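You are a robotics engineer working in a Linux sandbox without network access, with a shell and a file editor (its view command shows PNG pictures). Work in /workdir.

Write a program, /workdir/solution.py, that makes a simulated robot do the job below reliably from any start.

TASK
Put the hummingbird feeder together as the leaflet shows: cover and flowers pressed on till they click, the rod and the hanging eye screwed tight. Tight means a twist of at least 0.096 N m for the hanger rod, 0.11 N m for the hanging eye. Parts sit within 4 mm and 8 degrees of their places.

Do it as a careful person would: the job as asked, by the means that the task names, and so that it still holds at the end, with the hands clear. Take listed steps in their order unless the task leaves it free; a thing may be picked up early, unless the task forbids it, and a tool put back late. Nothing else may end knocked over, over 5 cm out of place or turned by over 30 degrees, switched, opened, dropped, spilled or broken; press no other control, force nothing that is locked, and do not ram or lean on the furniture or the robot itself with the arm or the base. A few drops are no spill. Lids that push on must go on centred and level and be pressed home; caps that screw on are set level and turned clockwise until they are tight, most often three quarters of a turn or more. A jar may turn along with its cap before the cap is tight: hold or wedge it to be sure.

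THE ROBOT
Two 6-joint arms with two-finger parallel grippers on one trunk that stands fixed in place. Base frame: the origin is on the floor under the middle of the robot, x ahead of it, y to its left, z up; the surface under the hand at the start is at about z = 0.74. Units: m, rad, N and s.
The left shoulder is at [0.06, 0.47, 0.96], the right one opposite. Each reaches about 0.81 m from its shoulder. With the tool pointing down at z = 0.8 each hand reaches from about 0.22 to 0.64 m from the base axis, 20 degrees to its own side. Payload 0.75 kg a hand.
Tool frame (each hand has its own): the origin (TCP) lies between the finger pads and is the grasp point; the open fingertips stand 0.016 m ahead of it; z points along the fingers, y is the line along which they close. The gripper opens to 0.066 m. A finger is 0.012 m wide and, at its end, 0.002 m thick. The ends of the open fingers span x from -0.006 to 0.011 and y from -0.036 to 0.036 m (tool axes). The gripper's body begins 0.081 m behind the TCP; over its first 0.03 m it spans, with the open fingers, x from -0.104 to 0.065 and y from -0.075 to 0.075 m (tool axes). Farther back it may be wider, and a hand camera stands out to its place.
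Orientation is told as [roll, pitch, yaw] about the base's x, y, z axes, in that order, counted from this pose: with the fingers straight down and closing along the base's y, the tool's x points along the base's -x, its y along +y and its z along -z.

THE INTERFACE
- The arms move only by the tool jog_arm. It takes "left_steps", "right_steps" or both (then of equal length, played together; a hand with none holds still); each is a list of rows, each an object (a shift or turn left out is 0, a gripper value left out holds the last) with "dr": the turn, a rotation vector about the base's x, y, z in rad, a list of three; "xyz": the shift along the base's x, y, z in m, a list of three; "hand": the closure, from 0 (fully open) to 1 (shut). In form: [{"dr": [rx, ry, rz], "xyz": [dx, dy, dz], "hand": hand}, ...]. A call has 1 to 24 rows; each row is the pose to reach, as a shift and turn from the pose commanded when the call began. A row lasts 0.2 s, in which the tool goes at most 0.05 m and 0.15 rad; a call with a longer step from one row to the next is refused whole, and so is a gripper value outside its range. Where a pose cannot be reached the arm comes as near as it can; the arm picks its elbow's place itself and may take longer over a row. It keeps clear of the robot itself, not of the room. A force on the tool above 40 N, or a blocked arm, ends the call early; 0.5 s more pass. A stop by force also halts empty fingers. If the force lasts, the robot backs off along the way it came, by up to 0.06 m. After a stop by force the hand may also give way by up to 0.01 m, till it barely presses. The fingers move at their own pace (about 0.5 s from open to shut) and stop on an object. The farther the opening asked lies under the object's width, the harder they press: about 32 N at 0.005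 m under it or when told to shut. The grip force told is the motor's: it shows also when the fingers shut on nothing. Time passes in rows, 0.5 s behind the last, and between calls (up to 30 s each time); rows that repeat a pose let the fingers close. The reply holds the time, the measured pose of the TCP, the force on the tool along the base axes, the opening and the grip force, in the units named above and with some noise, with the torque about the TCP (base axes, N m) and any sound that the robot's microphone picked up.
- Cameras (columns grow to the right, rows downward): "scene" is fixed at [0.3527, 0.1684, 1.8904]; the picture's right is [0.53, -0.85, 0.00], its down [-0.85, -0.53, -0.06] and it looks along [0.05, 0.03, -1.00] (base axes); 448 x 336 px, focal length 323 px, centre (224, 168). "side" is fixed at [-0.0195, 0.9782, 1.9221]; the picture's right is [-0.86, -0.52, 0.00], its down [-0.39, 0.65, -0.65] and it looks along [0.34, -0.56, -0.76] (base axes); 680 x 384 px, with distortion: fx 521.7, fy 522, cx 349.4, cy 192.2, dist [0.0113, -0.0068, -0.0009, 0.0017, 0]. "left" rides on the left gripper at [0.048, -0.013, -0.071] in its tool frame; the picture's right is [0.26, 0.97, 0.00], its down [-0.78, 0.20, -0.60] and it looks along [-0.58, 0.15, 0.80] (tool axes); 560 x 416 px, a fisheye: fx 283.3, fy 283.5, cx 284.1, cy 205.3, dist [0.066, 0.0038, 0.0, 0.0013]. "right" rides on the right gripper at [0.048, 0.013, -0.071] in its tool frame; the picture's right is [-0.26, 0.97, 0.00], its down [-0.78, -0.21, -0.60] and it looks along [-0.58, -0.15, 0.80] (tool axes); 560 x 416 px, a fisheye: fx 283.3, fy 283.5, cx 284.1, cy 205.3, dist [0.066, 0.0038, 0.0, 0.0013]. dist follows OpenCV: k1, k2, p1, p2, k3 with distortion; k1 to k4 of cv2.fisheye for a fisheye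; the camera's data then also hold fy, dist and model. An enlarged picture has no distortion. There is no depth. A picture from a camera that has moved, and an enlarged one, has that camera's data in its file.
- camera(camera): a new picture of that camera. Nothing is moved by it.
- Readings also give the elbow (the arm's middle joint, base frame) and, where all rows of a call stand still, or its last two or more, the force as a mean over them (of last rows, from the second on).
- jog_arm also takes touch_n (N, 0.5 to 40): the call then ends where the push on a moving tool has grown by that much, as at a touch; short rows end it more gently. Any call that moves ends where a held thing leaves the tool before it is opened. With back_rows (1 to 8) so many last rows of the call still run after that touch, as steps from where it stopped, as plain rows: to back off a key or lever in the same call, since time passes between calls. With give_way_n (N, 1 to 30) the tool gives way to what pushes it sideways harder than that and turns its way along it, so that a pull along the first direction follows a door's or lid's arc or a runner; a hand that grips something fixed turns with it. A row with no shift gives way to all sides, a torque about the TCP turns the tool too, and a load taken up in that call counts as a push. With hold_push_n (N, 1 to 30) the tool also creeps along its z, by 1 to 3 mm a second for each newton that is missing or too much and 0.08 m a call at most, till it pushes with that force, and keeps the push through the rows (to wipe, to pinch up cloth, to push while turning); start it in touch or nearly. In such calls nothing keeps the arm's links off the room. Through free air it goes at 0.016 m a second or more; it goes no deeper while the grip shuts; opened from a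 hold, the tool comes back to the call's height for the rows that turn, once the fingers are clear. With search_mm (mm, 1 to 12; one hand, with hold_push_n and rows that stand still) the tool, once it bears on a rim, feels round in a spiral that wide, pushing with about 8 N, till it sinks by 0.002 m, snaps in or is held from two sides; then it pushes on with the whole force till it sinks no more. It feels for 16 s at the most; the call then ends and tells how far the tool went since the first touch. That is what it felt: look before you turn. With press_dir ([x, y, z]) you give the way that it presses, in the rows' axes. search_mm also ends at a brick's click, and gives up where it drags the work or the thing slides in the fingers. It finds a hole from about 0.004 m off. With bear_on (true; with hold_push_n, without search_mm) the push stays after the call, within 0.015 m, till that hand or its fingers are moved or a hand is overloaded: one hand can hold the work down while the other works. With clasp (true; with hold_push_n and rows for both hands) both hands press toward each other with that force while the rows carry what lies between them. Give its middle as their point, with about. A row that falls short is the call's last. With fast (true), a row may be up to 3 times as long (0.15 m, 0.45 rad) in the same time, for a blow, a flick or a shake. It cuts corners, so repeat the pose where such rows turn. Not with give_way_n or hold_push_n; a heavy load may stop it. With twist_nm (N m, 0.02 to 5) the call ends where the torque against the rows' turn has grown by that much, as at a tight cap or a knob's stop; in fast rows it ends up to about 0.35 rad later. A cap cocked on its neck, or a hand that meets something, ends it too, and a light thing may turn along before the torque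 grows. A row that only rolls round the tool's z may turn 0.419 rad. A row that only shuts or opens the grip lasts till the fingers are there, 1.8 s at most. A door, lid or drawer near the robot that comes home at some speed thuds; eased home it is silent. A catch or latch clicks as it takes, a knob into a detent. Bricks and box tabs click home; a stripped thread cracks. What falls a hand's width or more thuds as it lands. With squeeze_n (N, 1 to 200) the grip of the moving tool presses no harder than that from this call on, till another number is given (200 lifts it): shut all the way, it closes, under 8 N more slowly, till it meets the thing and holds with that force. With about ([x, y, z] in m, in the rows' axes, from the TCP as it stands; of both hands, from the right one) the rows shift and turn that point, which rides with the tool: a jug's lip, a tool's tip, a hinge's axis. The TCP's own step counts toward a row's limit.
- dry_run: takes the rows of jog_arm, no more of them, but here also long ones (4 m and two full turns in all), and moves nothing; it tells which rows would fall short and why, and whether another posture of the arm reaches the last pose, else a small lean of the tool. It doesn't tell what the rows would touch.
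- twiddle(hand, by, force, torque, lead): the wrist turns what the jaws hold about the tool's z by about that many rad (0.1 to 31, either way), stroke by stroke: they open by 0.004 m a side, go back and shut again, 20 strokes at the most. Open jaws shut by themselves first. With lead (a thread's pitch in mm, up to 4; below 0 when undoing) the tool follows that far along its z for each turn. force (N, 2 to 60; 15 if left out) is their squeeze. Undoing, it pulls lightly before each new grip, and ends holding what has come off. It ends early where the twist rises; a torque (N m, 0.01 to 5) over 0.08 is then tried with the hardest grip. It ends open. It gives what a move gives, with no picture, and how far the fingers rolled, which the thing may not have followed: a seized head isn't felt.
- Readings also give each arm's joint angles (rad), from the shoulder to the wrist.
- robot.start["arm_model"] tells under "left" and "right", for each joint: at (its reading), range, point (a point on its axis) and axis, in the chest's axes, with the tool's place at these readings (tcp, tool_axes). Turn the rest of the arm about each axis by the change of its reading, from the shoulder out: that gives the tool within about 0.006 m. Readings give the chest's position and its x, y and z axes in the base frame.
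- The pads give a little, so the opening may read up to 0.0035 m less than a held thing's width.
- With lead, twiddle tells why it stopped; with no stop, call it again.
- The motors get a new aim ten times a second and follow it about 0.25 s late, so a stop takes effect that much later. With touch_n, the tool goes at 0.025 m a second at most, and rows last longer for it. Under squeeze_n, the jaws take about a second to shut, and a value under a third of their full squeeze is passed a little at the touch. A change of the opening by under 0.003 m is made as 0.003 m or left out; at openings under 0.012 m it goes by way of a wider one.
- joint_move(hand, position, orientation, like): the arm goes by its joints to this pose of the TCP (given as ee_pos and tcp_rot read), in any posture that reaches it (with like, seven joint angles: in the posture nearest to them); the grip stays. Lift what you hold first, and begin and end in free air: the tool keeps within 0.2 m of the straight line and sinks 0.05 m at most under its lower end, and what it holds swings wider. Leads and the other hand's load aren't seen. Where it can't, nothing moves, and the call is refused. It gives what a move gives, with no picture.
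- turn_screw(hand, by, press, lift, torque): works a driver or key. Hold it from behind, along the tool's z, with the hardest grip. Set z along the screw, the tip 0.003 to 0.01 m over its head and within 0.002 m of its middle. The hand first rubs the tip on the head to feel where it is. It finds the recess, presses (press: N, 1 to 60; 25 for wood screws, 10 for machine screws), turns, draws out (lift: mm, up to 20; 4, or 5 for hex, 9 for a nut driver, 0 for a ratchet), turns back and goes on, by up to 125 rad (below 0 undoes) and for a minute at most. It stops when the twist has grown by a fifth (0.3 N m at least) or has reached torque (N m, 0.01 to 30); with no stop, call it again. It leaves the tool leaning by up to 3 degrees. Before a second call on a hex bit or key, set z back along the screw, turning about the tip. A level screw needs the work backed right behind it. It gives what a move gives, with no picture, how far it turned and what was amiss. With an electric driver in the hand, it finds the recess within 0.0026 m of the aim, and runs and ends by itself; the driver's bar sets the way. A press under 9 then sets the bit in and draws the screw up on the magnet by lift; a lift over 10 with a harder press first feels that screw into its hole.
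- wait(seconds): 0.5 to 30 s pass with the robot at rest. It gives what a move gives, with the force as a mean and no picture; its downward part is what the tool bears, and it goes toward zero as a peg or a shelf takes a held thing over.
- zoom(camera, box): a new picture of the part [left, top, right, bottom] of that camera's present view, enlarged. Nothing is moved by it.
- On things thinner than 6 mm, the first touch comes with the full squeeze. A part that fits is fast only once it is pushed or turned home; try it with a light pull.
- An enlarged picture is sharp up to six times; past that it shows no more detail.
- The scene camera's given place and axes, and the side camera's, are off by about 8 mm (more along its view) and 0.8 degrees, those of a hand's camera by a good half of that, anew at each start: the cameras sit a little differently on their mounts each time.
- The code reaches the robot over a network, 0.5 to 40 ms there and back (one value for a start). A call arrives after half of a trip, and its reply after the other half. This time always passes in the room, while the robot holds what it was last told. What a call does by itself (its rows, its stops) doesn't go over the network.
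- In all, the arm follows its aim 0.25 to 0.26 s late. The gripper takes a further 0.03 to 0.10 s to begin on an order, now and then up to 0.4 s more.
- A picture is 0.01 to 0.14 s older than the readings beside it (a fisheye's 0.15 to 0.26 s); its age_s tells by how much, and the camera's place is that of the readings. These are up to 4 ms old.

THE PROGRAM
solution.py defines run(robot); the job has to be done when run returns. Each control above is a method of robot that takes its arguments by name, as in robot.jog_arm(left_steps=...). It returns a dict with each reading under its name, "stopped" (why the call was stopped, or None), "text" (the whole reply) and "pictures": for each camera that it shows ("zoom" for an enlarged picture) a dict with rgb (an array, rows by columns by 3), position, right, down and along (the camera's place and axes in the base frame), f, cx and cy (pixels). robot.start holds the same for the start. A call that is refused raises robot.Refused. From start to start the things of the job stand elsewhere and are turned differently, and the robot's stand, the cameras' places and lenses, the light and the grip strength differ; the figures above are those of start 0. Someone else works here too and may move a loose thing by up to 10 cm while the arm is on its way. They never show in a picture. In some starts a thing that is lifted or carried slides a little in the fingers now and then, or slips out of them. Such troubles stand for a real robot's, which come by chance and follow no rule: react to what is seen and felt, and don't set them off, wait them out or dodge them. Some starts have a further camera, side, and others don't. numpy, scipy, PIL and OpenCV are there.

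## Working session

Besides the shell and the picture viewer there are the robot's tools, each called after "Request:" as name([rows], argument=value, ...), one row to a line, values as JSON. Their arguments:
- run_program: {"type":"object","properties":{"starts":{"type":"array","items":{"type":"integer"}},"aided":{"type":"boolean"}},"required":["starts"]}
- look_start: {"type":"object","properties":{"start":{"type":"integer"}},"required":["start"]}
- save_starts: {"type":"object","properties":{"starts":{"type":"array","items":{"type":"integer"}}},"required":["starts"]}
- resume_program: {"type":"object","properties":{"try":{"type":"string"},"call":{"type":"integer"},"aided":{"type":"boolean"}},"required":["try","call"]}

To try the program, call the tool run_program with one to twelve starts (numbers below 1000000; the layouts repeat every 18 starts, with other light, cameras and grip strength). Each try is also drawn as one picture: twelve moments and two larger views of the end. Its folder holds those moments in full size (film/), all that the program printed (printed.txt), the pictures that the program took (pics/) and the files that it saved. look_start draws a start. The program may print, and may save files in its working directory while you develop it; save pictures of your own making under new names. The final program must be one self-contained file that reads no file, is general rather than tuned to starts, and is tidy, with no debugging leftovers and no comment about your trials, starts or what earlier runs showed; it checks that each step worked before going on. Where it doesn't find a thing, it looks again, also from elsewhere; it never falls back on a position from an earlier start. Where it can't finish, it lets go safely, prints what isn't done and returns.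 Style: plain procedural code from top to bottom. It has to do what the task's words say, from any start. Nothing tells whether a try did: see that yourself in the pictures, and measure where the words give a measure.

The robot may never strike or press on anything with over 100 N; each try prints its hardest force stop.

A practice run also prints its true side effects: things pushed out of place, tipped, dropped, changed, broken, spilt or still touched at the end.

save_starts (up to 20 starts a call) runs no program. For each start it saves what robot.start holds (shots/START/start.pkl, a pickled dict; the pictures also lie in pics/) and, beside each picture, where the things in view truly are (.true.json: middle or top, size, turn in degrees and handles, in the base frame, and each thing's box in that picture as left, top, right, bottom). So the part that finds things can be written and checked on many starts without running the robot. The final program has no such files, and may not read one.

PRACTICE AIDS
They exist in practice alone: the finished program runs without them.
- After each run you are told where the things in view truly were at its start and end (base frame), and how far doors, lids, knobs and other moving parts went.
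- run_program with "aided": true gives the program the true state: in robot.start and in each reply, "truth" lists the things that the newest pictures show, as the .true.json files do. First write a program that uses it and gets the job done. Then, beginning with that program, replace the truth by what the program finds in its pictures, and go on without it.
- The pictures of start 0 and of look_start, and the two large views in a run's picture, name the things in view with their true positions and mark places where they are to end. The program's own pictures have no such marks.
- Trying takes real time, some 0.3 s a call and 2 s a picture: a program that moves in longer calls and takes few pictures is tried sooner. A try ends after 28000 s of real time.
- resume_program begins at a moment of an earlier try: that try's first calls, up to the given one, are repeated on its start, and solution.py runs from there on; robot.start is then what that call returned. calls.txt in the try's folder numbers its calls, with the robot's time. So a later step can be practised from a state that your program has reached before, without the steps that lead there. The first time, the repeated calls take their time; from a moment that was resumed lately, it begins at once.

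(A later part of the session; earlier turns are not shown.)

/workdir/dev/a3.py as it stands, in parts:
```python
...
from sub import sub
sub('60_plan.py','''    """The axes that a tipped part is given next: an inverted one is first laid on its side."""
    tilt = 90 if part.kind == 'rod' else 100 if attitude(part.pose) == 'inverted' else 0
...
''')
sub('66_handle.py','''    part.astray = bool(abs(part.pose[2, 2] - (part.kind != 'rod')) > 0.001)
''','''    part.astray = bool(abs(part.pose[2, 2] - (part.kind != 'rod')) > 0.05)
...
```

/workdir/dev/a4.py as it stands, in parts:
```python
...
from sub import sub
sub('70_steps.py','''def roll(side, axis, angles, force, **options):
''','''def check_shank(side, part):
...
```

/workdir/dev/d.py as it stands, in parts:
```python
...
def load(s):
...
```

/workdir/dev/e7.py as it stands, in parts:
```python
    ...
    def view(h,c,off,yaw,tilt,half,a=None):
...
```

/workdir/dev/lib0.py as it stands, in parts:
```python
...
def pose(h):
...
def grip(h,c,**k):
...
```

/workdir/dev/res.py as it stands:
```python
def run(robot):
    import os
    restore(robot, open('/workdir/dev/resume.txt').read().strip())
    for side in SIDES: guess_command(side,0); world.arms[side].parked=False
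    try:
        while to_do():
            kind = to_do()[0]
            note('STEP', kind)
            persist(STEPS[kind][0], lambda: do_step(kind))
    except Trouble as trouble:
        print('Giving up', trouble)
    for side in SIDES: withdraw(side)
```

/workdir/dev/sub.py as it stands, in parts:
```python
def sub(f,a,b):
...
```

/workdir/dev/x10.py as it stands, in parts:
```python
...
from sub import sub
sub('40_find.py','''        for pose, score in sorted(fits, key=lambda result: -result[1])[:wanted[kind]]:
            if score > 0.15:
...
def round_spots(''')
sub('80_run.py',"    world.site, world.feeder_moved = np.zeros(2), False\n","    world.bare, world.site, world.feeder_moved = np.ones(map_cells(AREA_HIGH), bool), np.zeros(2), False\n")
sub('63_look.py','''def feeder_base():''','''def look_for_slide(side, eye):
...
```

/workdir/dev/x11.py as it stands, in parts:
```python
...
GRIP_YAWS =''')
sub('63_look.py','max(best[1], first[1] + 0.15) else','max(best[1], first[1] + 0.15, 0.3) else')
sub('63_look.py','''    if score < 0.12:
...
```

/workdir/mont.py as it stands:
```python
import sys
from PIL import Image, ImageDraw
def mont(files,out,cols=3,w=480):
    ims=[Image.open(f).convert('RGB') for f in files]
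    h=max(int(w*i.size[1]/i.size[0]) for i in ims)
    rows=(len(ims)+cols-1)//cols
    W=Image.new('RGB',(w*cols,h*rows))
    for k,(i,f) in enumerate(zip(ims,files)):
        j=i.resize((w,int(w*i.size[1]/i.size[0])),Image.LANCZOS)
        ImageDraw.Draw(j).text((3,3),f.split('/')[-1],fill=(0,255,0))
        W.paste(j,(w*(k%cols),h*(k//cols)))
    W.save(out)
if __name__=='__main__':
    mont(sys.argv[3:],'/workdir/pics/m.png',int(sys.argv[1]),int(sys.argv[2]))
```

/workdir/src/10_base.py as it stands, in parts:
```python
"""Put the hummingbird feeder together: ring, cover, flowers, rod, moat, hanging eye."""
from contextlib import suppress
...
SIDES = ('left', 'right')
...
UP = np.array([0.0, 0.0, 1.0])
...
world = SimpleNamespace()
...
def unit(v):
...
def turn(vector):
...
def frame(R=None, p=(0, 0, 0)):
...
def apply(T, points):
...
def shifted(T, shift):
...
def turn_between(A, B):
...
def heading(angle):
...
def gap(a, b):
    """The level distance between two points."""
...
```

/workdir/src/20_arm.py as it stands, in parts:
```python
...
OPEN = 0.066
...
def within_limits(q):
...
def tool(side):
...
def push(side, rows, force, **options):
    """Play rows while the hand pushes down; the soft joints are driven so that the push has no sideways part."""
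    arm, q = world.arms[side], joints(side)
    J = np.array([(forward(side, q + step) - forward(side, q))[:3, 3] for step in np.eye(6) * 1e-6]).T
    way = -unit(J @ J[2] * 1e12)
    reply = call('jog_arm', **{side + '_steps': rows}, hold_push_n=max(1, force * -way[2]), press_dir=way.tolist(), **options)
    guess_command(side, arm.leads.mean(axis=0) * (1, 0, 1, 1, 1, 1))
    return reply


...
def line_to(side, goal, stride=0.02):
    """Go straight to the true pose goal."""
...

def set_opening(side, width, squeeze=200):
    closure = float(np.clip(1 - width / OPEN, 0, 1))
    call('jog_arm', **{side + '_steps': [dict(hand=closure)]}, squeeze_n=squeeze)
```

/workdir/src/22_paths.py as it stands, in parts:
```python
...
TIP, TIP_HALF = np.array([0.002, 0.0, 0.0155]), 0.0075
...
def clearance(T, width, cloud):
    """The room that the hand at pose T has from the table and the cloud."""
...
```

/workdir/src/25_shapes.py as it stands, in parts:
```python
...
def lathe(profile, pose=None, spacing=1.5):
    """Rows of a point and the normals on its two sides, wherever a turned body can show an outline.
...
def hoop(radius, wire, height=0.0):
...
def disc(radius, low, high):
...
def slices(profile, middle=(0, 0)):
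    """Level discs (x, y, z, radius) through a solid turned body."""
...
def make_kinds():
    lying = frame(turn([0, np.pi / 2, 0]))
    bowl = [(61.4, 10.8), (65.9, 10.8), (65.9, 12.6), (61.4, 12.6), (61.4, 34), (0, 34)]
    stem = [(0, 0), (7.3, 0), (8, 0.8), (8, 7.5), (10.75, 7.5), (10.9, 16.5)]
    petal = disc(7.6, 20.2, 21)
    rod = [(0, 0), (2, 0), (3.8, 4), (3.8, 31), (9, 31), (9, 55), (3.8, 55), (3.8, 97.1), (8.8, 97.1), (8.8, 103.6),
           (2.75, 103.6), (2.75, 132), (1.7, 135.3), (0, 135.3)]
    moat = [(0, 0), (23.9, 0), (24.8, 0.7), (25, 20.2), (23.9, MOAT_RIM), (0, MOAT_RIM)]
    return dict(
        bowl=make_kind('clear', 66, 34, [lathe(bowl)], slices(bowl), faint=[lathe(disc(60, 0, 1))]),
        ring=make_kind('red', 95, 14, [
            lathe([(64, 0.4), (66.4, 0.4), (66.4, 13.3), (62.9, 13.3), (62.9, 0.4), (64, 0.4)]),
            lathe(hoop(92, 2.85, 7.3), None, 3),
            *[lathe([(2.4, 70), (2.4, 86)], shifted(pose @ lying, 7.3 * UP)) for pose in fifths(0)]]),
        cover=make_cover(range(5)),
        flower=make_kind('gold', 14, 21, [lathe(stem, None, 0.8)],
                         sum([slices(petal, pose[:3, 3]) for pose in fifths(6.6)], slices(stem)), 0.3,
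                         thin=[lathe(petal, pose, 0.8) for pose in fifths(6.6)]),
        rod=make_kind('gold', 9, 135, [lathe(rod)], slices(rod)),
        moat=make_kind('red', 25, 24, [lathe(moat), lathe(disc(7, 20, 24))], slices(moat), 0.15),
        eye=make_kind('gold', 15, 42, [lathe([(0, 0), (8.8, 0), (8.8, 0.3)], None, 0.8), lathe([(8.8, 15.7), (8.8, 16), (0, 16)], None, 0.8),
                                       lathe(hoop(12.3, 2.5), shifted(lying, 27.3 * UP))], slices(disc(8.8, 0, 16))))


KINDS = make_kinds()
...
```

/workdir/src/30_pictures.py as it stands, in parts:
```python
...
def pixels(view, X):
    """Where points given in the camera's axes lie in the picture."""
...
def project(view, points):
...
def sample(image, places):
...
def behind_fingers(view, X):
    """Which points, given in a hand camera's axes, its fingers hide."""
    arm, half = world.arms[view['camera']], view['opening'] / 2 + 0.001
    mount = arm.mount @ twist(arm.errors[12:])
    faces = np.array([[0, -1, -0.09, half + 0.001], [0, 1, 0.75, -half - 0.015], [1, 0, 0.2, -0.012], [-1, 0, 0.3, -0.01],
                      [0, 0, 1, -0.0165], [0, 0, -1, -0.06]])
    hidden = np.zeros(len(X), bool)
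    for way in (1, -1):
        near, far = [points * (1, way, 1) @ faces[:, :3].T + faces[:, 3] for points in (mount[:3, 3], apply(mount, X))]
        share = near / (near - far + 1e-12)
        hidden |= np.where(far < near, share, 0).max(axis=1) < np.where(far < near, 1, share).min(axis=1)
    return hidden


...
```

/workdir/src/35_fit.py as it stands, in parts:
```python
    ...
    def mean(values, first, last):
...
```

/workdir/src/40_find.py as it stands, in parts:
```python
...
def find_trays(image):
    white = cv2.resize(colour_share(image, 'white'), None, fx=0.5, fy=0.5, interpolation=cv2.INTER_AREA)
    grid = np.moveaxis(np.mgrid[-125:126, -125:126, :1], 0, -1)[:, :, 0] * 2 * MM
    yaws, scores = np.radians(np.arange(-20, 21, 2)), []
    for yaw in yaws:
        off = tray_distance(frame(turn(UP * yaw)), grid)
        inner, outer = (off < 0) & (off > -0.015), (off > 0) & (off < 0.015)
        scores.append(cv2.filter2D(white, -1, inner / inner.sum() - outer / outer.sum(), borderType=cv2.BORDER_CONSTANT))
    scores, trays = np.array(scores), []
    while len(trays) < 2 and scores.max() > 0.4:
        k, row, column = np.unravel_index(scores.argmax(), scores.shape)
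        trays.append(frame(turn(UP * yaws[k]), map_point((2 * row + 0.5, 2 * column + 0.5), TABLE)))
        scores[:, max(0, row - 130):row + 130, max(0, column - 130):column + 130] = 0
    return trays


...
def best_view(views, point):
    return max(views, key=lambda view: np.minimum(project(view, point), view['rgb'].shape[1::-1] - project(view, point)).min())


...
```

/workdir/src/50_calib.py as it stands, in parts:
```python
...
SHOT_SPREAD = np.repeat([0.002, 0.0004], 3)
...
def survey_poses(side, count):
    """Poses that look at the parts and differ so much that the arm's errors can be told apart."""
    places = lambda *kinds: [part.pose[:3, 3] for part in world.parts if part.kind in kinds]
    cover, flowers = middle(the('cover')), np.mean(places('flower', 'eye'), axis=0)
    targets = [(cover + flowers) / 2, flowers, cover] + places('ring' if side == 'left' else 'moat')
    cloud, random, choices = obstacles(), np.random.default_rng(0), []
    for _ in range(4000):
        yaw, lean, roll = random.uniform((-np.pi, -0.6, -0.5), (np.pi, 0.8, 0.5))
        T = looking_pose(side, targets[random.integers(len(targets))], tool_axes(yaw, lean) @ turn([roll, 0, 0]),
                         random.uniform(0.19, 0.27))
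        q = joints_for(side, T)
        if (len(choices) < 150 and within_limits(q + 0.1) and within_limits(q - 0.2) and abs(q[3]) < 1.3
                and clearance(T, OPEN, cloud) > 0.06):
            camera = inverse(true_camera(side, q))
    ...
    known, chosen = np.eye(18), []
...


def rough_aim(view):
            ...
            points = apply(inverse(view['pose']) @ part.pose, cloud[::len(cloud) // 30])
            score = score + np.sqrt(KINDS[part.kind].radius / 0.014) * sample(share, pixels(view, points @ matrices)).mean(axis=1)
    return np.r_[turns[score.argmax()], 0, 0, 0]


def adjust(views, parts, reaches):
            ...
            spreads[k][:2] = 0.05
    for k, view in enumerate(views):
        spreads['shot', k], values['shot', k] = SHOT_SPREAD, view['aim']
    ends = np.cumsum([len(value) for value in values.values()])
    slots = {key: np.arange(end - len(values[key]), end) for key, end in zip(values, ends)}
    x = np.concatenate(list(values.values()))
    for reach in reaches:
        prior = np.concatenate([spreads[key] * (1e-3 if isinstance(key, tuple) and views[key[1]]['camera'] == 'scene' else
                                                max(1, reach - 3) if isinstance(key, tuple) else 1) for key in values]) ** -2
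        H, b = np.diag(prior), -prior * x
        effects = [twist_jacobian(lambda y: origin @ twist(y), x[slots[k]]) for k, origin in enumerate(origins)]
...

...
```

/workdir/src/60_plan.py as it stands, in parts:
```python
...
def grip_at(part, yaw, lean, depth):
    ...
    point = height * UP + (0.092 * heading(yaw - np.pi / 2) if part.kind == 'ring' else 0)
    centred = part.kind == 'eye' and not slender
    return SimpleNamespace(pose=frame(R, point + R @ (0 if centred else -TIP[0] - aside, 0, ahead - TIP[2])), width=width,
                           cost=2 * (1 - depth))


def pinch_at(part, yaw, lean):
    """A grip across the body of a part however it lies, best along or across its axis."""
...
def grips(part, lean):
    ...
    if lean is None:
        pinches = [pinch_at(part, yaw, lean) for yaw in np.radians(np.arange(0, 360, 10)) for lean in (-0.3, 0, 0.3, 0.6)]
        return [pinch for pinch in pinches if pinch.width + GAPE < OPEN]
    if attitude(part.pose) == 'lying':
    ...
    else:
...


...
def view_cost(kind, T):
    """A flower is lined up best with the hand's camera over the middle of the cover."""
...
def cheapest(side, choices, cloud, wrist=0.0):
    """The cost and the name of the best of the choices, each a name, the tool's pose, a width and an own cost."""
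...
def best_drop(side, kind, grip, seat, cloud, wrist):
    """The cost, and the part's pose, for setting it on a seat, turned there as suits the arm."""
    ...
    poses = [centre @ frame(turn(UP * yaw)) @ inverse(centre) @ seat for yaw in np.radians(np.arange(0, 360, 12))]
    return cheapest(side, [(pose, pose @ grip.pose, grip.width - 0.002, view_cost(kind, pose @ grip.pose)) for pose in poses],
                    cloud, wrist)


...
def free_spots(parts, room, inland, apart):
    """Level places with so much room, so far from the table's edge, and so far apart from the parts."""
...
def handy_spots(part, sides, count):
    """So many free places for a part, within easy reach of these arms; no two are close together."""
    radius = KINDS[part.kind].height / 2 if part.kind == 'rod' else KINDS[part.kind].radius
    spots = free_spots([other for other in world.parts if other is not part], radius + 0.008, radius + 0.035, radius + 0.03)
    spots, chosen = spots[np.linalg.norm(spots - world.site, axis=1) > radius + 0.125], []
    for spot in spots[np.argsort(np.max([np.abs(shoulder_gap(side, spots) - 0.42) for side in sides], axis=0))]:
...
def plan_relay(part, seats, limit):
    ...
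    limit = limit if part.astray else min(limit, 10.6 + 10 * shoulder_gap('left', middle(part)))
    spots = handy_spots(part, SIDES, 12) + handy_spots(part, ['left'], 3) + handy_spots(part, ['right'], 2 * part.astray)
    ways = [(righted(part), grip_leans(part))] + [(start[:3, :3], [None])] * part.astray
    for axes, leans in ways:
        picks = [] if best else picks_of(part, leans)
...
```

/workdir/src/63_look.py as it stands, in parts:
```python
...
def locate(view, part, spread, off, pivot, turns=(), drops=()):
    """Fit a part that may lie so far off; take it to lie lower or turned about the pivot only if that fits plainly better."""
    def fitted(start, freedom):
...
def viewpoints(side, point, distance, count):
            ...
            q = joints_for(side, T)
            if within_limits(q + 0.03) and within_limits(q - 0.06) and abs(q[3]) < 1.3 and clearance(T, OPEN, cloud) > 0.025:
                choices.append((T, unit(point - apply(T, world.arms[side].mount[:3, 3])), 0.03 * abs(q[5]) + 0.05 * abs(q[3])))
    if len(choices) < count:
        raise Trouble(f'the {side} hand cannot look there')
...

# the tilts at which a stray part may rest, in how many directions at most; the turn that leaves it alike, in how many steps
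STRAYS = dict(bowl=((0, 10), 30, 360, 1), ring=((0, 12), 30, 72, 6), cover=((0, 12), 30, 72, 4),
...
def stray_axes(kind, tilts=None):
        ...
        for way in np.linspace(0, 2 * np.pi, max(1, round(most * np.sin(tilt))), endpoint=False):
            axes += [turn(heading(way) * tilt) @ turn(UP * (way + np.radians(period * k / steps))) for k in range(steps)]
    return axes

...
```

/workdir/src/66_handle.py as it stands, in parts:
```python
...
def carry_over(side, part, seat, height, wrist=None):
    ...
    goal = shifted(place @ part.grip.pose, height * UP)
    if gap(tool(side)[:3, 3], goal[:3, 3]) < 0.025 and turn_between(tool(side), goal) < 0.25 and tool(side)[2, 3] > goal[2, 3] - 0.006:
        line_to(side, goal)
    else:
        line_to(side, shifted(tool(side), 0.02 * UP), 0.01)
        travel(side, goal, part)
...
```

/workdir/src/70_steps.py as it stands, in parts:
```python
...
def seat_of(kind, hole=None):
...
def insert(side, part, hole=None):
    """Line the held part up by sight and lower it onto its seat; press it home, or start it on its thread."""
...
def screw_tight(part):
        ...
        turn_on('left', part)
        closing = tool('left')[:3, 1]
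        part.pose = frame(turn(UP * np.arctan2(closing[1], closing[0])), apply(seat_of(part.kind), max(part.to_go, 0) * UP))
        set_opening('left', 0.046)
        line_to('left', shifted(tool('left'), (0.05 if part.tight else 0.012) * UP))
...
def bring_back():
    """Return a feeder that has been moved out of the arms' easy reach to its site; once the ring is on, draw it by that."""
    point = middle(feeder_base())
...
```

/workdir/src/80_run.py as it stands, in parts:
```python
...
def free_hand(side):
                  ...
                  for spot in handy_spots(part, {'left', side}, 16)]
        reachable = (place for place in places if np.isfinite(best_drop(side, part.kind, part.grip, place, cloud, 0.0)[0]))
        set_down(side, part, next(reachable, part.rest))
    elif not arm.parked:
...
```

```bash
cd /workdir && cat > dev/a5.py <<'EOF'
import sys; sys.path.insert(0,'/workdir/dev')
from sub import sub
sub('20_arm.py',"hold_push_n=max(1, force * -way[2]), press_dir=way.tolist(), **options)","hold_push_n=max(1, force * -way[2]), press_dir=way.tolist(),\n                 **options)")
sub('20_arm.py',"def set_opening(side, width, squeeze=200):","def set_opening(side, width):")
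sub('20_arm.py',"[dict(hand=closure)]}, squeeze_n=squeeze)","[dict(hand=closure)]})")
sub('25_shapes.py',"""None, 0.8), lathe([(8.8, 15.7), (8.8, 16), (0, 16)], None, 0.8),
                                       lathe(hoop(12.3, 2.5), shifted(lying, 27.3 * UP))], slices(disc(8.8, 0, 16))))""",
"""None, 0.8),
                                       lathe([(8.8, 15.7), (8.8, 16), (0, 16)], None, 0.8),
                                       lathe(hoop(12.3, 2.5), shifted(lying, 27.3 * UP))], slices(disc(8.8, 0, 16))))""")
sub('30_pictures.py',"""[1, 0, 0.2, -0.012], [-1, 0, 0.3, -0.01],
                      [0, 0, 1""","""[1, 0, 0.2, -0.012],
                      [-1, 0, 0.3, -0.01], [0, 0, 1""")
sub('40_find.py',"""        scores.append(cv2.filter2D(white, -1, inner / inner.sum() - outer / outer.sum(), borderType=cv2.BORDER_CONSTANT))
""","""        kernel = inner / inner.sum() - outer / outer.sum()
        scores.append(cv2.filter2D(white, -1, kernel, borderType=cv2.BORDER_CONSTANT))
""")
sub('40_find.py',"""    return max(views, key=lambda view: np.minimum(project(view, point), view['rgb'].shape[1::-1] - project(view, point)).min())
""","""    def margin(view):
        return np.minimum(project(view, point), view['rgb'].shape[1::-1] - project(view, point)).min()
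    return max(views, key=margin)
""")
sub('50_calib.py',"""            score = score + np.sqrt(KINDS[part.kind].radius / 0.014) * sample(share, pixels(view, points @ matrices)).mean(axis=1)
""","""            hits = sample(share, pixels(view, points @ matrices)).mean(axis=1)
            score = score + np.sqrt(KINDS[part.kind].radius / 0.014) * hits
""")
sub('50_calib.py',"""        prior = np.concatenate([spreads[key] * (1e-3 if isinstance(key, tuple) and views[key[1]]['camera'] == 'scene' else
                                                max(1, reach - 3) if isinstance(key, tuple) else 1) for key in values]) ** -2
""","""        for k, view in enumerate(views):
            spreads['shot', k] = SHOT_SPREAD * (1e-3 if view['camera'] == 'scene' else max(1, reach - 3))
        prior = np.concatenate([spreads[key] for key in values]) ** -2
""")
sub('50_calib.py',"""        spreads['shot', k], values['shot', k] = SHOT_SPREAD, view['aim']
""","""        values['shot', k] = view['aim']
""")
sub('50_calib.py',"""    places = lambda *kinds: [part.pose[:3, 3] for part in world.parts if part.kind in kinds]
""","""    def places(*kinds):
        return [part.pose[:3, 3] for part in world.parts if part.kind in kinds]
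""")
sub('60_plan.py',"""    centred = part.kind == 'eye' and not slender
    return SimpleNamespace(pose=frame(R, point + R @ (0 if centred else -TIP[0] - aside, 0, ahead - TIP[2])), width=width,
                           cost=2 * (1 - depth))
""","""    offset = (0 if part.kind == 'eye' and not slender else -TIP[0] - aside, 0, ahead - TIP[2])
    return SimpleNamespace(pose=frame(R, point + R @ offset), width=width, cost=2 * (1 - depth))
""")
sub('60_plan.py',"""        pinches = [pinch_at(part, yaw, lean) for yaw in np.radians(np.arange(0, 360, 10)) for lean in (-0.3, 0, 0.3, 0.6)]
""","""        pinches = [pinch_at(part, *angles) for angles in product(np.radians(range(0, 360, 10)), (-0.3, 0, 0.3, 0.6))]
""")
sub('60_plan.py',"""    return cheapest(side, [(pose, pose @ grip.pose, grip.width - 0.002, view_cost(kind, pose @ grip.pose)) for pose in poses],
                    cloud, wrist)
""","""    choices = [(pose, pose @ grip.pose, grip.width - 0.002, view_cost(kind, pose @ grip.pose)) for pose in poses]
    return cheapest(side, choices, cloud, wrist)
""")
sub('60_plan.py',"""    spots = free_spots([other for other in world.parts if other is not part], radius + 0.008, radius + 0.035, radius + 0.03)
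""","""    others = [other for other in world.parts if other is not part]
    spots = free_spots(others, radius + 0.008, radius + 0.035, radius + 0.03)
""")
sub('60_plan.py',"""    spots = handy_spots(part, SIDES, 12) + handy_spots(part, ['left'], 3) + handy_spots(part, ['right'], 2 * part.astray)
""","""    spots = handy_spots(part, SIDES, 12) + handy_spots(part, ['left'], 3)
    spots += handy_spots(part, ['right'], 2 * part.astray)
""")
sub('63_look.py','''"""Fit a part that may lie so far off; take it to lie lower or turned about the pivot only if that fits plainly better."""''',
'''"""Fit a part that may lie so far off; it counts as lower or turned about the pivot if that fits plainly better."""''')
sub('63_look.py',"""            if within_limits(q + 0.03) and within_limits(q - 0.06) and abs(q[3]) < 1.3 and clearance(T, OPEN, cloud) > 0.025:
                choices.append((T, unit(point - apply(T, world.arms[side].mount[:3, 3])), 0.03 * abs(q[5]) + 0.05 * abs(q[3])))
""","""            if (within_limits(q + 0.03) and within_limits(q - 0.06) and abs(q[3]) < 1.3
                    and clearance(T, OPEN, cloud) > 0.025):
                ray = unit(point - apply(T, world.arms[side].mount[:3, 3]))
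                choices.append((T, ray, 0.03 * abs(q[5]) + 0.05 * abs(q[3])))
""")
sub('63_look.py',"# the tilts at which a stray part may rest, in how many directions at most; the turn that leaves it alike, in how many steps",
"# the tilts at which a stray part may rest, and in how many directions; the turn that leaves it alike, and its steps")
sub('63_look.py',"""            axes += [turn(heading(way) * tilt) @ turn(UP * (way + np.radians(period * k / steps))) for k in range(steps)]
""","""            spins = way + np.radians(period * np.arange(steps) / steps)
            axes += [turn(heading(way) * tilt) @ turn(UP * spin) for spin in spins]
""")
sub('66_handle.py',"""    if gap(tool(side)[:3, 3], goal[:3, 3]) < 0.025 and turn_between(tool(side), goal) < 0.25 and tool(side)[2, 3] > goal[2, 3] - 0.006:
""","""    here = tool(side)
    if gap(here[:3, 3], goal[:3, 3]) < 0.025 and turn_between(here, goal) < 0.25 and here[2, 3] > goal[2, 3] - 0.006:
""")
sub('66_handle.py',"line_to(side, shifted(tool(side), 0.02 * UP), 0.01)","line_to(side, shifted(here, 0.02 * UP), 0.01)")
sub('70_steps.py',"""        closing = tool('left')[:3, 1]
        part.pose = frame(turn(UP * np.arctan2(closing[1], closing[0])), apply(seat_of(part.kind), max(part.to_go, 0) * UP))
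""","""        yaw = np.arctan2(tool('left')[1, 1], tool('left')[0, 1])
        part.pose = frame(turn(UP * yaw), apply(seat_of(part.kind), max(part.to_go, 0) * UP))
""")
sub('70_steps.py','''"""Return a feeder that has been moved out of the arms' easy reach to its site; once the ring is on, draw it by that."""''',
'''"""Return a feeder that has been moved out of easy reach to its site; once the ring is on, draw it by that."""''')
sub('80_run.py',"""        reachable = (place for place in places if np.isfinite(best_drop(side, part.kind, part.grip, place, cloud, 0.0)[0]))
""","""        reachable = (place for place in places if best_drop(side, part.kind, part.grip, place, cloud, 0.0)[0] < np.inf)
""")
sub('10_base.py','''"""Put the hummingbird feeder together: ring, cover, flowers, rod, moat, hanging eye."""''',
'''"""Put the hummingbird feeder together: bowl, ring, cover, flowers, rod, moat, hanging eye.

The parts are found by fitting their outlines to the pictures. A first survey with the hands' cameras tells where the
arms truly are. Each part is then taken, lined up by sight, and laid, pressed or screwed on; each step is checked by
sight, sound or twist, and begun anew from a fresh look at the table if it has not worked.
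"""''')
EOF
python3 dev/a5.py && python3 final.py
```

```text
undefined set()
attributes never read []
2037 lines
```

Request:
run_program(starts=[108,109,110,111,112,113])

```text
start 108: the program ran to its end; ended at 1401 s after 879 calls; force stops 0; side effects: none; picture: runs/053_start108/film.png
truly, at the start (base frame, m): nectar bowl middle [0.559, 0.286, 0.757], turned -135.0 degrees; perch ring middle [0.45, 0.585, 0.751], turned -90.0 degrees; ant moat middle [0.693, -0.178, 0.752], turned 27.0 degrees; feeder cover middle [0.565, 0.023, 0.757], turned -94.0 degrees; feeding flower middle [0.364, 0.07, 0.754], turned -90.0 degrees; feeding flower middle [0.364, 0.008, 0.754], turned -90.0 degrees; feeding flower middle [0.364, -0.054, 0.754], turned -90.0 degrees; feeding flower middle [0.447, 0.099, 0.754], turned -168.0 degrees; feeding flower middle [0.55, 0.13, 0.75], turned 11.0 degrees; hanger rod middle [0.618, 0.606, 0.753], turned -180.0 degrees; hanging eye middle [0.422, -0.117, 0.765], turned -90.0 degrees; cream parts tray middle [0.482, -0.025, 0.747], turned -90.0 degrees
truly, at the end (base frame, m): nectar bowl middle [0.364, 0.21, 0.757], turned -172.0 degrees; perch ring middle [0.363, 0.209, 0.759], turned -103.0 degrees; ant moat middle [0.364, 0.209, 0.88], turned -15.0 degrees; feeder cover middle [0.364, 0.21, 0.781], turned 104.0 degrees; feeding flower middle [0.407, 0.221, 0.781], turned -51.0 degrees; feeding flower middle [0.367, 0.254, 0.781], turned 9.0 degrees; feeding flower middle [0.323, 0.226, 0.781], turned 128.0 degrees; feeding flower middle [0.388, 0.173, 0.781], turned 176.0 degrees; feeding flower middle [0.336, 0.176, 0.781], turned -29.0 degrees; hanger rod middle [0.364, 0.21, 0.832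], turned 154.0 degrees; hanging eye middle [0.364, 0.21, 0.913], turned 85.0 degrees; cream parts tray middle [0.49, 0.596, 0.747], turned -90.0 degrees
truly, parts that move: trash can lid turns from 0 (shut) to 94 (open) degrees: -0 at the start, -0 to -0 on the way, -0 at the end
Trying to screw the eye on: the left hand cannot bring the eye to its place

start 109: the program ran to its end; ended at 1886 s after 1243 calls; force stops 0; side effects: none; picture: runs/053_start109/film.png
truly, at the start (base frame, m): nectar bowl middle [0.545, 0.22, 0.757], turned -108.0 degrees; perch ring middle [0.493, 0.482, 0.751], turned -87.0 degrees; ant moat middle [0.659, -0.164, 0.756], turned -174.0 degrees; feeder cover middle [0.591, -0.023, 0.757], turned 106.0 degrees; feeding flower middle [0.396, -0.001, 0.754], turned -87.0 degrees; feeding flower middle [0.399, -0.063, 0.754], turned -87.0 degrees; feeding flower middle [0.402, -0.125, 0.754], turned -87.0 degrees; feeding flower middle [0.462, 0.095, 0.75], turned 177.0 degrees; feeding flower middle [0.479, -0.075, 0.754], turned 130.0 degrees; hanger rod middle [0.661, 0.51, 0.753], turned -177.0 degrees; hanging eye middle [0.463, -0.185, 0.765], turned -87.0 degrees; cream parts tray middle [0.519, -0.09, 0.747], turned -87.0 degrees
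truly, at the end (base frame, m): nectar bowl middle [0.428, 0.137, 0.757], turned -122.0 degrees; perch ring middle [0.428, 0.137, 0.759], turned -142.0 degrees; ant moat middle [0.428, 0.136, 0.88], turned -173.0 degrees; feeder cover middle [0.428, 0.137, 0.781], turned -142.0 degrees; feeding flower middle [0.43, 0.093, 0.781], turned -118.0 degrees; feeding flower middle [0.401, 0.171, 0.781], turned 74.0 degrees; feeding flower middle [0.387, 0.122, 0.781], turned -57.0 degrees; feeding flower middle [0.47, 0.125, 0.781], turned -178.0 degrees; feeding flower middle [0.453, 0.173, 0.781], turned -46.0 degrees; hanger rod middle [0.428, 0.137, 0.832], turned -148.0 degrees; hanging eye middle [0.44, 0.542, 0.751], turned -51.0 degrees
truly, parts that move: trash can lid turns from 0 (shut) to 94 (open) degrees: -0 at the start, -0 to -0 on the way, -0 at the end
Trying to screw the eye on: the right arm was stopped: stopped in row 5 (right hand): the held thing left the tool; the commanded pose is now the measured one
Trying to screw the eye on: the left arm was stopped: stopped in row 5 (left hand): the held thing left the tool; the commanded pose is now the measured one
Trying to screw the eye on: the eye is not as it was
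Trying to screw the eye on: the fingers missed the eye
Trying to screw the eye on: the fingers missed the eye
Trying to screw the eye on: the fingers missed the eye
Trying to screw the eye on: the fingers missed the eye
Trying to screw the eye on: the fingers missed the eye
Trying to screw the eye on: the eye is not as it was
Giving up: could not screw the eye on. Not done: screw the eye on

start 110: the program ran to its end; ended at 1524 s after 910 calls; force stops 0; side effects: none; picture: runs/053_start110/film.png
truly, at the start (base frame, m): nectar bowl middle [0.563, 0.173, 0.757], turned 16.0 degrees; perch ring middle [0.437, 0.47, 0.751], turned -91.0 degrees; ant moat middle [0.573, -0.296, 0.752], turned -68.0 degrees; feeder cover middle [0.537, -0.099, 0.757], turned 88.0 degrees; feeding flower middle [0.364, -0.03, 0.754], turned -90.0 degrees; feeding flower middle [0.364, -0.092, 0.754], turned -90.0 degrees; feeding flower middle [0.364, -0.154, 0.754], turned -90.0 degrees; feeding flower middle [0.638, 0.03, 0.75], turned -70.0 degrees; feeding flower middle [0.487, 0.038, 0.75], turned 134.0 degrees; hanger rod middle [0.605, 0.488, 0.753], turned 179.0 degrees; hanging eye middle [0.422, -0.217, 0.765], turned -90.0 degrees; cream parts tray middle [0.482, -0.125, 0.747], turned -90.0 degrees
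truly, at the end (base frame, m): nectar bowl middle [0.354, 0.124, 0.757], turned -53.0 degrees; perch ring middle [0.354, 0.125, 0.759], turned 130.0 degrees; ant moat middle [0.355, 0.124, 0.88], turned -5.0 degrees; feeder cover middle [0.354, 0.124, 0.781], turned 136.0 degrees; feeding flower middle [0.394, 0.104, 0.781], turned -92.0 degrees; feeding flower middle [0.311, 0.116, 0.781], turned 38.0 degrees; feeding flower middle [0.385, 0.155, 0.781], turned -103.0 degrees; feeding flower middle [0.334, 0.163, 0.781], turned 161.0 degrees; feeding flower middle [0.348, 0.08, 0.781], turned 99.0 degrees; hanger rod middle [0.354, 0.124, 0.832], turned -175.0 degrees; hanging eye middle [0.354, 0.124, 0.913], turned 76.0 degrees
truly, parts that move: trash can lid turns from 0 (shut) to 94 (open) degrees: -0 at the start, -0 to -0 on the way, -0 at the end
Trying to press the cover on: the cover is not as it was
Trying to screw the eye on: the eye is not between the fingers

start 111: the program ran to its end; ended at 1556 s after 938 calls; force stops 0; side effects: none; picture: runs/053_start111/film.png
truly, at the start (base frame, m): nectar bowl middle [0.455, 0.247, 0.757], turned -6.0 degrees; perch ring middle [0.432, 0.519, 0.751], turned -85.0 degrees; ant moat middle [0.588, -0.133, 0.756], turned 172.0 degrees; feeder cover middle [0.548, 0.003, 0.757], turned -43.0 degrees; feeding flower middle [0.347, 0.002, 0.754], turned -82.0 degrees; feeding flower middle [0.355, -0.059, 0.754], turned -82.0 degrees; feeding flower middle [0.363, -0.121, 0.754], turned -82.0 degrees; feeding flower middle [0.404, 0.039, 0.754], turned -38.0 degrees; feeding flower middle [0.407, -0.02, 0.754], turned 30.0 degrees; hanger rod middle [0.598, 0.554, 0.753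], turned -175.0 degrees; hanging eye middle [0.429, -0.175, 0.765], turned -82.0 degrees; cream parts tray middle [0.477, -0.076, 0.747], turned -82.0 degrees
truly, at the end (base frame, m): nectar bowl middle [0.37, 0.147, 0.757], turned -29.0 degrees; perch ring middle [0.369, 0.147, 0.759], turned 152.0 degrees; ant moat middle [0.369, 0.148, 0.88], turned 162.0 degrees; feeder cover middle [0.37, 0.147, 0.781], turned 153.0 degrees; feeding flower middle [0.413, 0.14, 0.781], turned -73.0 degrees; feeding flower middle [0.39, 0.187, 0.781], turned -99.0 degrees; feeding flower middle [0.339, 0.179, 0.781], turned 164.0 degrees; feeding flower middle [0.376, 0.104, 0.781], turned -39.0 degrees; feeding flower middle [0.33, 0.128, 0.781], turned -159.0 degrees; hanger rod middle [0.37, 0.147, 0.832], turned 177.0 degrees; hanging eye middle [0.37, 0.147, 0.913], turned 72.0 degrees; cream parts tray middle [0.469, 0.533, 0.747], turned -85.0 degrees
Trying to press the flowers in: the flower is not as it was

start 112: the program ran to its end; ended at 1479 s after 929 calls; force stops 0; side effects: none; picture: runs/053_start112/film.png
truly, at the start (base frame, m): nectar bowl middle [0.495, 0.288, 0.757], turned 81.0 degrees; perch ring middle [0.462, 0.536, 0.751], turned -89.0 degrees; ant moat middle [0.592, -0.116, 0.756], turned 17.0 degrees; feeder cover middle [0.538, 0.022, 0.757], turned 134.0 degrees; feeding flower middle [0.34, 0.036, 0.754], turned -87.0 degrees; feeding flower middle [0.343, -0.026, 0.754], turned -87.0 degrees; feeding flower middle [0.347, -0.088, 0.754], turned -87.0 degrees; feeding flower middle [0.403, 0.046, 0.754], turned 49.0 degrees; feeding flower middle [0.395, 0.131, 0.75], turned 94.0 degrees; hanger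 rod middle [0.631, 0.559, 0.753], turned -179.0 degrees; hanging eye middle [0.409, -0.147, 0.765], turned -87.0 degrees; cream parts tray middle [0.463, -0.052, 0.747], turned -87.0 degrees; cream parts tray middle [0.502, 0.548, 0.747], turned -89.0 degrees
truly, at the end (base frame, m): nectar bowl middle [0.352, 0.18, 0.757], turned 40.0 degrees; perch ring middle [0.351, 0.18, 0.759], turned -132.0 degrees; ant moat middle [0.352, 0.181, 0.88], turned 10.0 degrees; feeder cover middle [0.352, 0.18, 0.781], turned -72.0 degrees; feeding flower middle [0.394, 0.166, 0.781], turned -73.0 degrees; feeding flower middle [0.311, 0.166, 0.781], turned -169.0 degrees; feeding flower middle [0.327, 0.216, 0.781], turned 74.0 degrees; feeding flower middle [0.352, 0.136, 0.781], turned 47.0 degrees; feeding flower middle [0.378, 0.215, 0.781], turned 132.0 degrees; hanger rod middle [0.352, 0.18, 0.832], turned 157.0 degrees; hanging eye middle [0.352, 0.18, 0.913], turned 75.0 degrees; cream parts tray middle [0.503, 0.548, 0.747], turned -89.0 degrees
truly, parts that move: trash can lid turns from 0 (shut) to 94 (open) degrees: -0 at the start, -0 to -0 on the way, -0 at the end
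Trying to put the ring on: the feeder is not where it was

start 113: the program ran to its end; ended at 1586 s after 936 calls; force stops 0; side effects: none; picture: runs/053_start113/film.png
truly, at the start (base frame, m): nectar bowl middle [0.498, 0.11, 0.757], turned -9.0 degrees; perch ring middle [0.452, 0.404, 0.751], turned -91.0 degrees; ant moat middle [0.573, -0.273, 0.756], turned 77.0 degrees; feeder cover middle [0.554, -0.158, 0.757], turned -90.0 degrees; feeding flower middle [0.365, -0.104, 0.754], turned -90.0 degrees; feeding flower middle [0.366, -0.166, 0.754], turned -90.0 degrees; feeding flower middle [0.366, -0.228, 0.754], turned -90.0 degrees; feeding flower middle [0.392, -0.023, 0.75], turned -85.0 degrees; feeding flower middle [0.427, -0.121, 0.754], turned -70.0 degrees; hanger rod middle [0.621, 0.421, 0.753], turned 179.0 degrees; hanging eye middle [0.424, -0.291, 0.765], turned -90.0 degrees; cream parts tray middle [0.484, -0.198, 0.747], turned -90.0 degrees
truly, at the end (base frame, m): nectar bowl middle [0.393, 0.086, 0.757], turned -40.0 degrees; perch ring middle [0.391, 0.086, 0.759], turned 169.0 degrees; ant moat middle [0.393, 0.086, 0.88], turned -175.0 degrees; feeder cover middle [0.393, 0.086, 0.781], turned -70.0 degrees; feeding flower middle [0.394, 0.042, 0.781], turned -142.0 degrees; feeding flower middle [0.435, 0.074, 0.781], turned -165.0 degrees; feeding flower middle [0.418, 0.122, 0.781], turned -56.0 degrees; feeding flower middle [0.351, 0.071, 0.781], turned -81.0 degrees; feeding flower middle [0.366, 0.121, 0.781], turned 62.0 degrees; hanger rod middle [0.393, 0.086, 0.832], turned -164.0 degrees; hanging eye middle [0.393, 0.086, 0.913], turned -107.0 degrees
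```

```bash
cd /workdir && ls runs/053_start109 runs/053_start109/film; ls runs/053_start109/pics | tail -130 | tr '\n' ' '; echo; sed -n 760,1243p runs/053_start109/calls.txt | awk '{printf "%s:%s ", $1, substr($4,1,3); if (NF>4) {for(i=5;i<=NF;i++) printf "%s ", $i}}' | cut -c1-5000
```

```text
runs/053_start109:
calls.txt
film
film.png
pics
printed.txt
solution.py

runs/053_start109/film:
00_0s.png
01_52s.png
02_107s.png
03_189s.png
04_299s.png
05_470s.png
06_649s.png
07_846s.png
08_1045s.png
09_1290s.png
10_1585s.png
11_1886s.png
779_zoom.json 779_zoom.png 789_zoom.json 789_zoom.png 800_zoom.json 800_zoom.png 802_zoom.json 802_zoom.png 810_zoom.json 810_zoom.png 812_zoom.json 812_zoom.png 818_left.json 818_left.png 821_left.json 821_left.png 824_left.json 824_left.png 827_zoom.json 827_zoom.png 828_zoom.json 828_zoom.png 829_zoom.json 829_zoom.png 830_zoom.json 830_zoom.png 831_zoom.json 831_zoom.png 832_zoom.json 832_zoom.png 833_zoom.json 833_zoom.png 834_zoom.json 834_zoom.png 841_zoom.json 841_zoom.png 855_zoom.json 855_zoom.png 856_zoom.json 856_zoom.png 857_zoom.json 857_zoom.png 858_zoom.json 858_zoom.png 859_zoom.json 859_zoom.png 860_zoom.json 860_zoom.png 861_zoom.json 861_zoom.png 862_zoom.json 862_zoom.png 867_left.json 867_left.png 870_left.json 870_left.png 873_left.json 873_left.png 874_zoom.json 874_zoom.png 875_zoom.json 875_zoom.png 876_zoom.json 876_zoom.png 877_zoom.json 877_zoom.png 878_zoom.json 878_zoom.png 879_zoom.json 879_zoom.png 880_zoom.json 880_zoom.png 881_zoom.json 881_zoom.png 889_right.json 889_right.png 892_right.json 892_right.png 895_right.json 895_right.png 899_zoom.json 899_zoom.png 911_zoom.json 911_zoom.png 918_zoom.json 918_zoom.png 928_zoom.json 928_zoom.png 940_zoom.json 940_zoom.png 947_zoom.json 947_zoom.png 954_zoom.json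 954_zoom.png 970_zoom.json 970_zoom.png 971_zoom.json 971_zoom.png 972_zoom.json 972_zoom.png 973_zoom.json 973_zoom.png 974_zoom.json 974_zoom.png 975_zoom.json 975_zoom.png 976_zoom.json 976_zoom.png 977_zoom.json 977_zoom.png 981_zoom.json 981_zoom.png 986_zoom.json 986_zoom.png 987_zoom.json 987_zoom.png 988_zoom.json 988_zoom.png 989_zoom.json 989_zoom.png 990_zoom.json 990_zoom.png 991_zoom.json 991_zoom.png 992_zoom.json 992_zoom.png 993_zoom.json 993_zoom.png 998_left.json 998_left.png 
760:wai 761:cam 762:jog 763:wai 764:cam 765:jog 766:wai 767:cam 768:jog 769:jog 770:zoo 771:zoo 772:zoo 773:zoo 774:zoo 775:zoo 776:zoo 777:zoo 778:jog 779:jog 780:jog 781:jog 782:wai 783:zoo 784:jog 785:jog 786:jog 787:jog 788:jog 789:jog 790:jog 791:jog 792:jog 793:jog 794:joi 795:jog 796:jog 797:zoo 798:zoo 799:zoo 800:zoo 801:zoo 802:zoo 803:zoo 804:zoo 805:jog 806:jog 807:jog 808:wai 809:cam 810:jog 811:wai 812:cam 813:jog 814:wai 815:cam 816:zoo 817:zoo 818:zoo 819:zoo 820:zoo 821:zoo 822:zoo 823:zoo 824:jog 825:jog 826:jog 827:jog 828:jog 829:wai 830:cam 831:jog 832:wai 833:cam 834:jog 835:wai 836:cam 837:jog 838:jog 839:wai 840:zoo 841:jog 842:jog 843:jog 844:jog 845:jog 846:jog 847:jog 848:jog 849:jog 850:jog 851:wai 852:zoo 853:jog 854:jog 855:jog 856:jog 857:jog 858:wai 859:zoo 860:jog 861:jog 862:jog 863:jog 864:jog 865:jog 866:jog 867:wai 868:zoo 869:jog 870:jog 871:jog 872:jog 873:jog 874:jog 875:jog 876:jog 877:jog 878:jog 879:wai 880:zoo 881:jog 882:jog 883:jog 884:jog 885:jog 886:wai 887:zoo 888:jog 889:jog 890:jog 891:jog 892:jog 893:wai 894:zoo 895:jog 896:jog 897:jog 898:jog 899:jog 900:jog 901:jog 902:jog 903:jog 904:jog 905:jog 906:jog 907:joi 908:jog 909:zoo 910:zoo 911:zoo 912:zoo 913:zoo 914:zoo 915:zoo 916:zoo 917:jog 918:jog 919:wai 920:zoo 921:jog 922:jog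 923:jog 924:jog 925:zoo 926:zoo 927:zoo 928:zoo 929:zoo 930:zoo 931:zoo 932:zoo 933:jog 934:jog 935:jog 936:wai 937:cam 938:jog 939:wai 940:cam 941:jog 942:wai 943:cam 944:zoo 945:zoo 946:zoo 947:zoo 948:zoo 949:zoo 950:zoo 951:zoo 952:jog 953:jog 954:wai 955:cam 956:jog 957:wai 958:cam 959:jog 960:wai 961:cam 962:jog 963:jog 964:jog 965:jog 966:wai 967:zoo 968:jog 969:jog 970:jog 971:jog 972:jog 973:jog 974:jog 975:jog 976:jog 977:jog 978:jog 979:zoo 980:zoo 981:zoo 982:zoo 983:zoo 984:zoo 985:zoo 986:zoo 987:jog 988:jog 989:jog 990:wai 991:cam 992:jog 993:wai 994:cam 995:jog 996:wai 997:cam 998:zoo 999:zoo 1000:zoo 1001:zoo 1002:zoo 1003:zoo 1004:zoo 1005:zoo 1006:jog 1007:jog 1008:wai 1009:cam 1010:jog 1011:wai 1012:cam 1013:jog 1014:wai 1015:cam 1016:jog 1017:jog 1018:wai 1019:zoo 1020:jog 1021:jog 1022:jog 1023:jog 1024:jog 1025:jog 1026:jog 1027:jog 1028:jog 1029:jog 1030:jog 1031:zoo 1032:zoo 1033:zoo 1034:zoo 1035:zoo 1036:zoo 1037:zoo 1038:zoo 1039:jog 1040:jog 1041:jog 1042:wai 1043:cam 1044:jog 1045:wai 1046:cam 1047:jog 1048:wai 1049:cam 1050:zoo 1051:zoo 1052:zoo 1053:zoo 1054:zoo 1055:zoo 1056:zoo 1057:zoo 1058:jog 1059:jog 1060:jog 1061:wai 1062:cam 1063:jog 1064:jog 1065:jog 1066:jog 1067:jog 1068:wai 1069:cam 1070:jog 1071:jog 1072:jog 1073:jog 1074:wai 1075:cam 1076:jog 1077:jog 1078:wai 1079:cam 1080:jog 1081:wai 1082:cam 1083:jog 1084:wai 1085:cam 1086:jog 1087:jog 1088:wai 1089:zoo 1090:jog 1091:jog 1092:jog 1093:jog 1094:jog 1095:jog 1096:jog 1097:jog 1098:jog 1099:jog 1100:zoo 1101:zoo 1102:zoo 1103:zoo 1104:zoo 1105:zoo 1106:zoo 1107:zoo 1108:jog 1109:jog 1110:jog 1111:wai 1112:cam 1113:jog 1114:wai 1115:cam 1116:jog 1117:wai 1118:cam 1119:zoo 1120:zoo 1121:zoo 1122:zoo 1123:zoo 1124:zoo 1125:zoo 1126:zoo 1127:jog 1128:jog 1129:jog 1130:wai 1131:cam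 1132:jog 1133:jog 1134:jog 1135:jog 1136:jog 1137:wai 1138:cam 1139:jog 1140:jog 1141:jog 1142:jog 1143:wai 1144:cam 1145:jog 1146:jog 1147:wai 1148:cam 1149:jog 1150:wai 1151:cam 1152:jog 1153:wai 1154:cam 1155:jog 1156:jog 1157:jog 1158:jog 1159:wai 1160:zoo 1161:jog 1162:jog 1163:jog 1164:jog 1165:jog 1166:jog 1167:jog 1168:jog 1169:jog 1170:jog 1171:jog 1172:zoo 1173:zoo 1174:zoo 1175:zoo 1176:zoo 1177:zoo 1178:zoo 1179:zoo 1180:jog 1181:jog 1182:jog 1183:wai 1184:cam 1185:jog 1186:wai 1187:cam 1188:jog 1189:wai 1190:cam 1191:zoo 1192:zoo 1193:zoo 1194:zoo 1195:zoo 1196:zoo 1197:zoo 1198:zoo 1199:jog 1200:jog 1201:wai 1202:cam 1203:jog 1204:wai 1205:cam 1206:jog 1207:wai 1208:cam 1209:jog 1210:jog 1211:jog 1212:jog 1213:wai 1214:zoo 1215:jog 1216:jog 1217:jog 1218:jog 1219:jog 1220:jog 1221:jog 1222:jog 1223:jog 1224:jog 1225:jog 1226:jog 1227:jog 1228:zoo 1229:zoo 1230:zoo 1231:zoo 1232:zoo 1233:zoo 1234:zoo 1235:zoo 1236:jog 1237:jog 1238:wai 1239:zoo 1240:jog 1241:jog 1242:jog 1243:jog 
```

View /workdir/runs/053_start109/film.png

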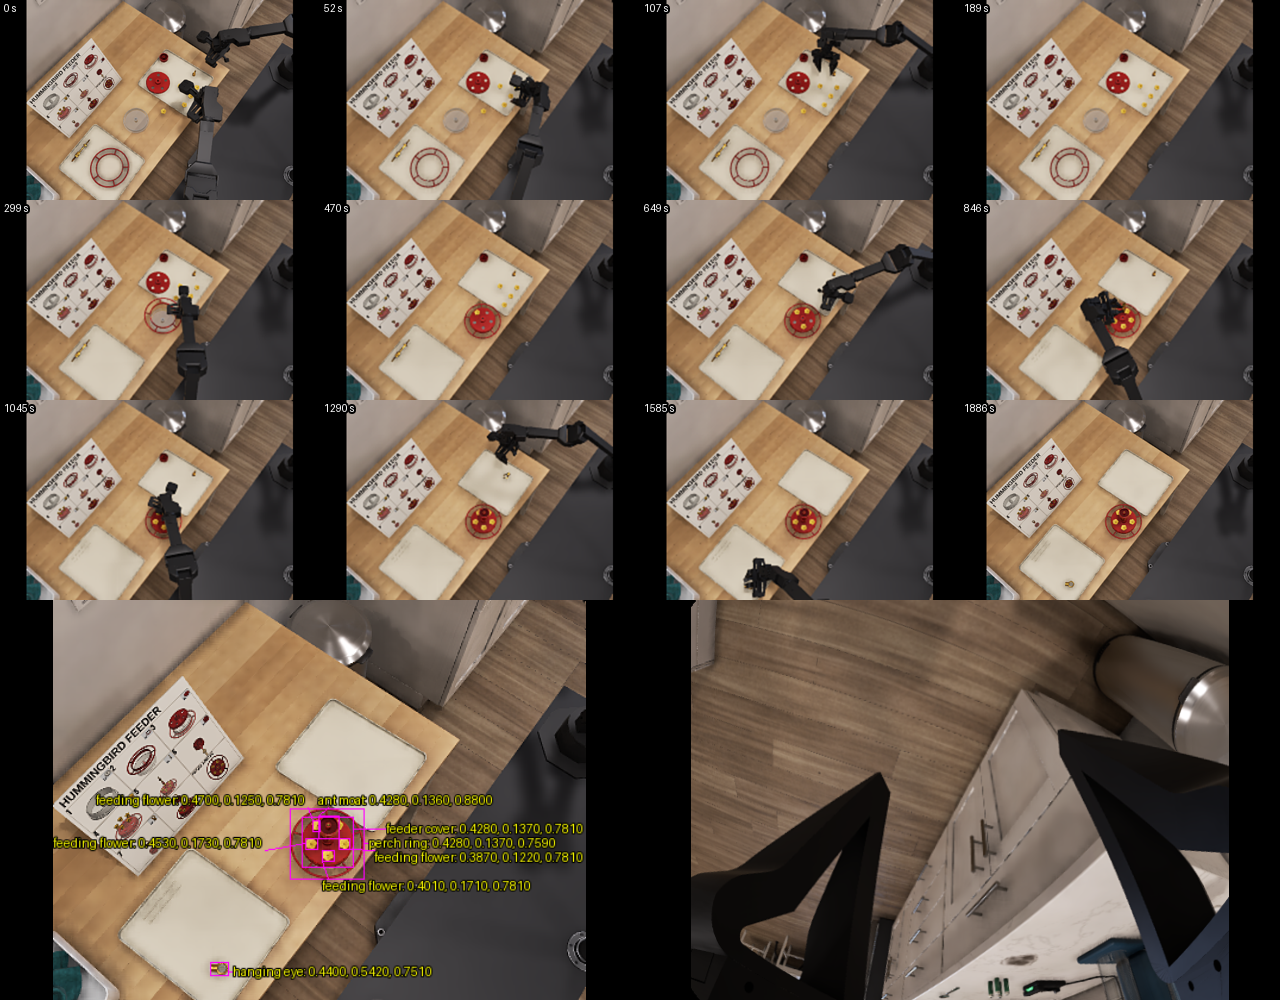

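```bash
cd /workdir && python3 - <<'EOF'
import glob,json,re
fs=sorted(glob.glob('runs/053_start109/pics/*_zoom.json'),key=lambda f:int(re.search(r'(\d+)_zoom',f).group(1)))
out=[]
for f in fs:
    n=int(re.search(r'(\d+)_zoom',f).group(1)); j=json.load(open(f))
    if n>835 and j['position'][2]<1.5: out.append(f.replace('.json','.png')); print(n,[round(x,3) for x in j['position']],[round(x,2) for x in j['along']])
open('/tmp/fl','w').write(' '.join(out))
EOF
python3 mont.py 5 280 $(cat /tmp/fl)
```

```text
841 [0.45, -0.232, 0.882] [0.19, 0.63, -0.75]
899 [0.467, -0.209, 0.879] [0.26, 0.6, -0.76]
911 [0.409, -0.056, 0.85] [-0.23, 0.62, -0.75]
918 [0.411, -0.059, 0.877] [-0.23, 0.63, -0.74]
928 [0.337, 0.03, 0.862] [0.65, -0.49, -0.58]
940 [0.529, 0.565, 0.837] [-0.75, -0.06, -0.66]
947 [0.532, 0.567, 0.867] [-0.74, -0.08, -0.67]
954 [0.491, 0.542, 0.884] [0.03, 0.14, -0.99]
981 [0.437, 0.502, 0.885] [0.12, 0.57, -0.81]
1029 [0.37, 0.461, 0.827] [0.56, 0.8, -0.2]
1081 [0.401, 0.539, 0.888] [0.1, -0.11, -0.99]
1153 [0.4, 0.544, 0.884] [0.14, -0.05, -0.99]
1225 [0.358, 0.472, 0.825] [0.57, 0.79, -0.23]
1279 [0.351, 0.48, 0.828] [0.57, 0.78, -0.25]
1305 [0.437, 0.505, 0.88] [0.14, 0.56, -0.82]
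```

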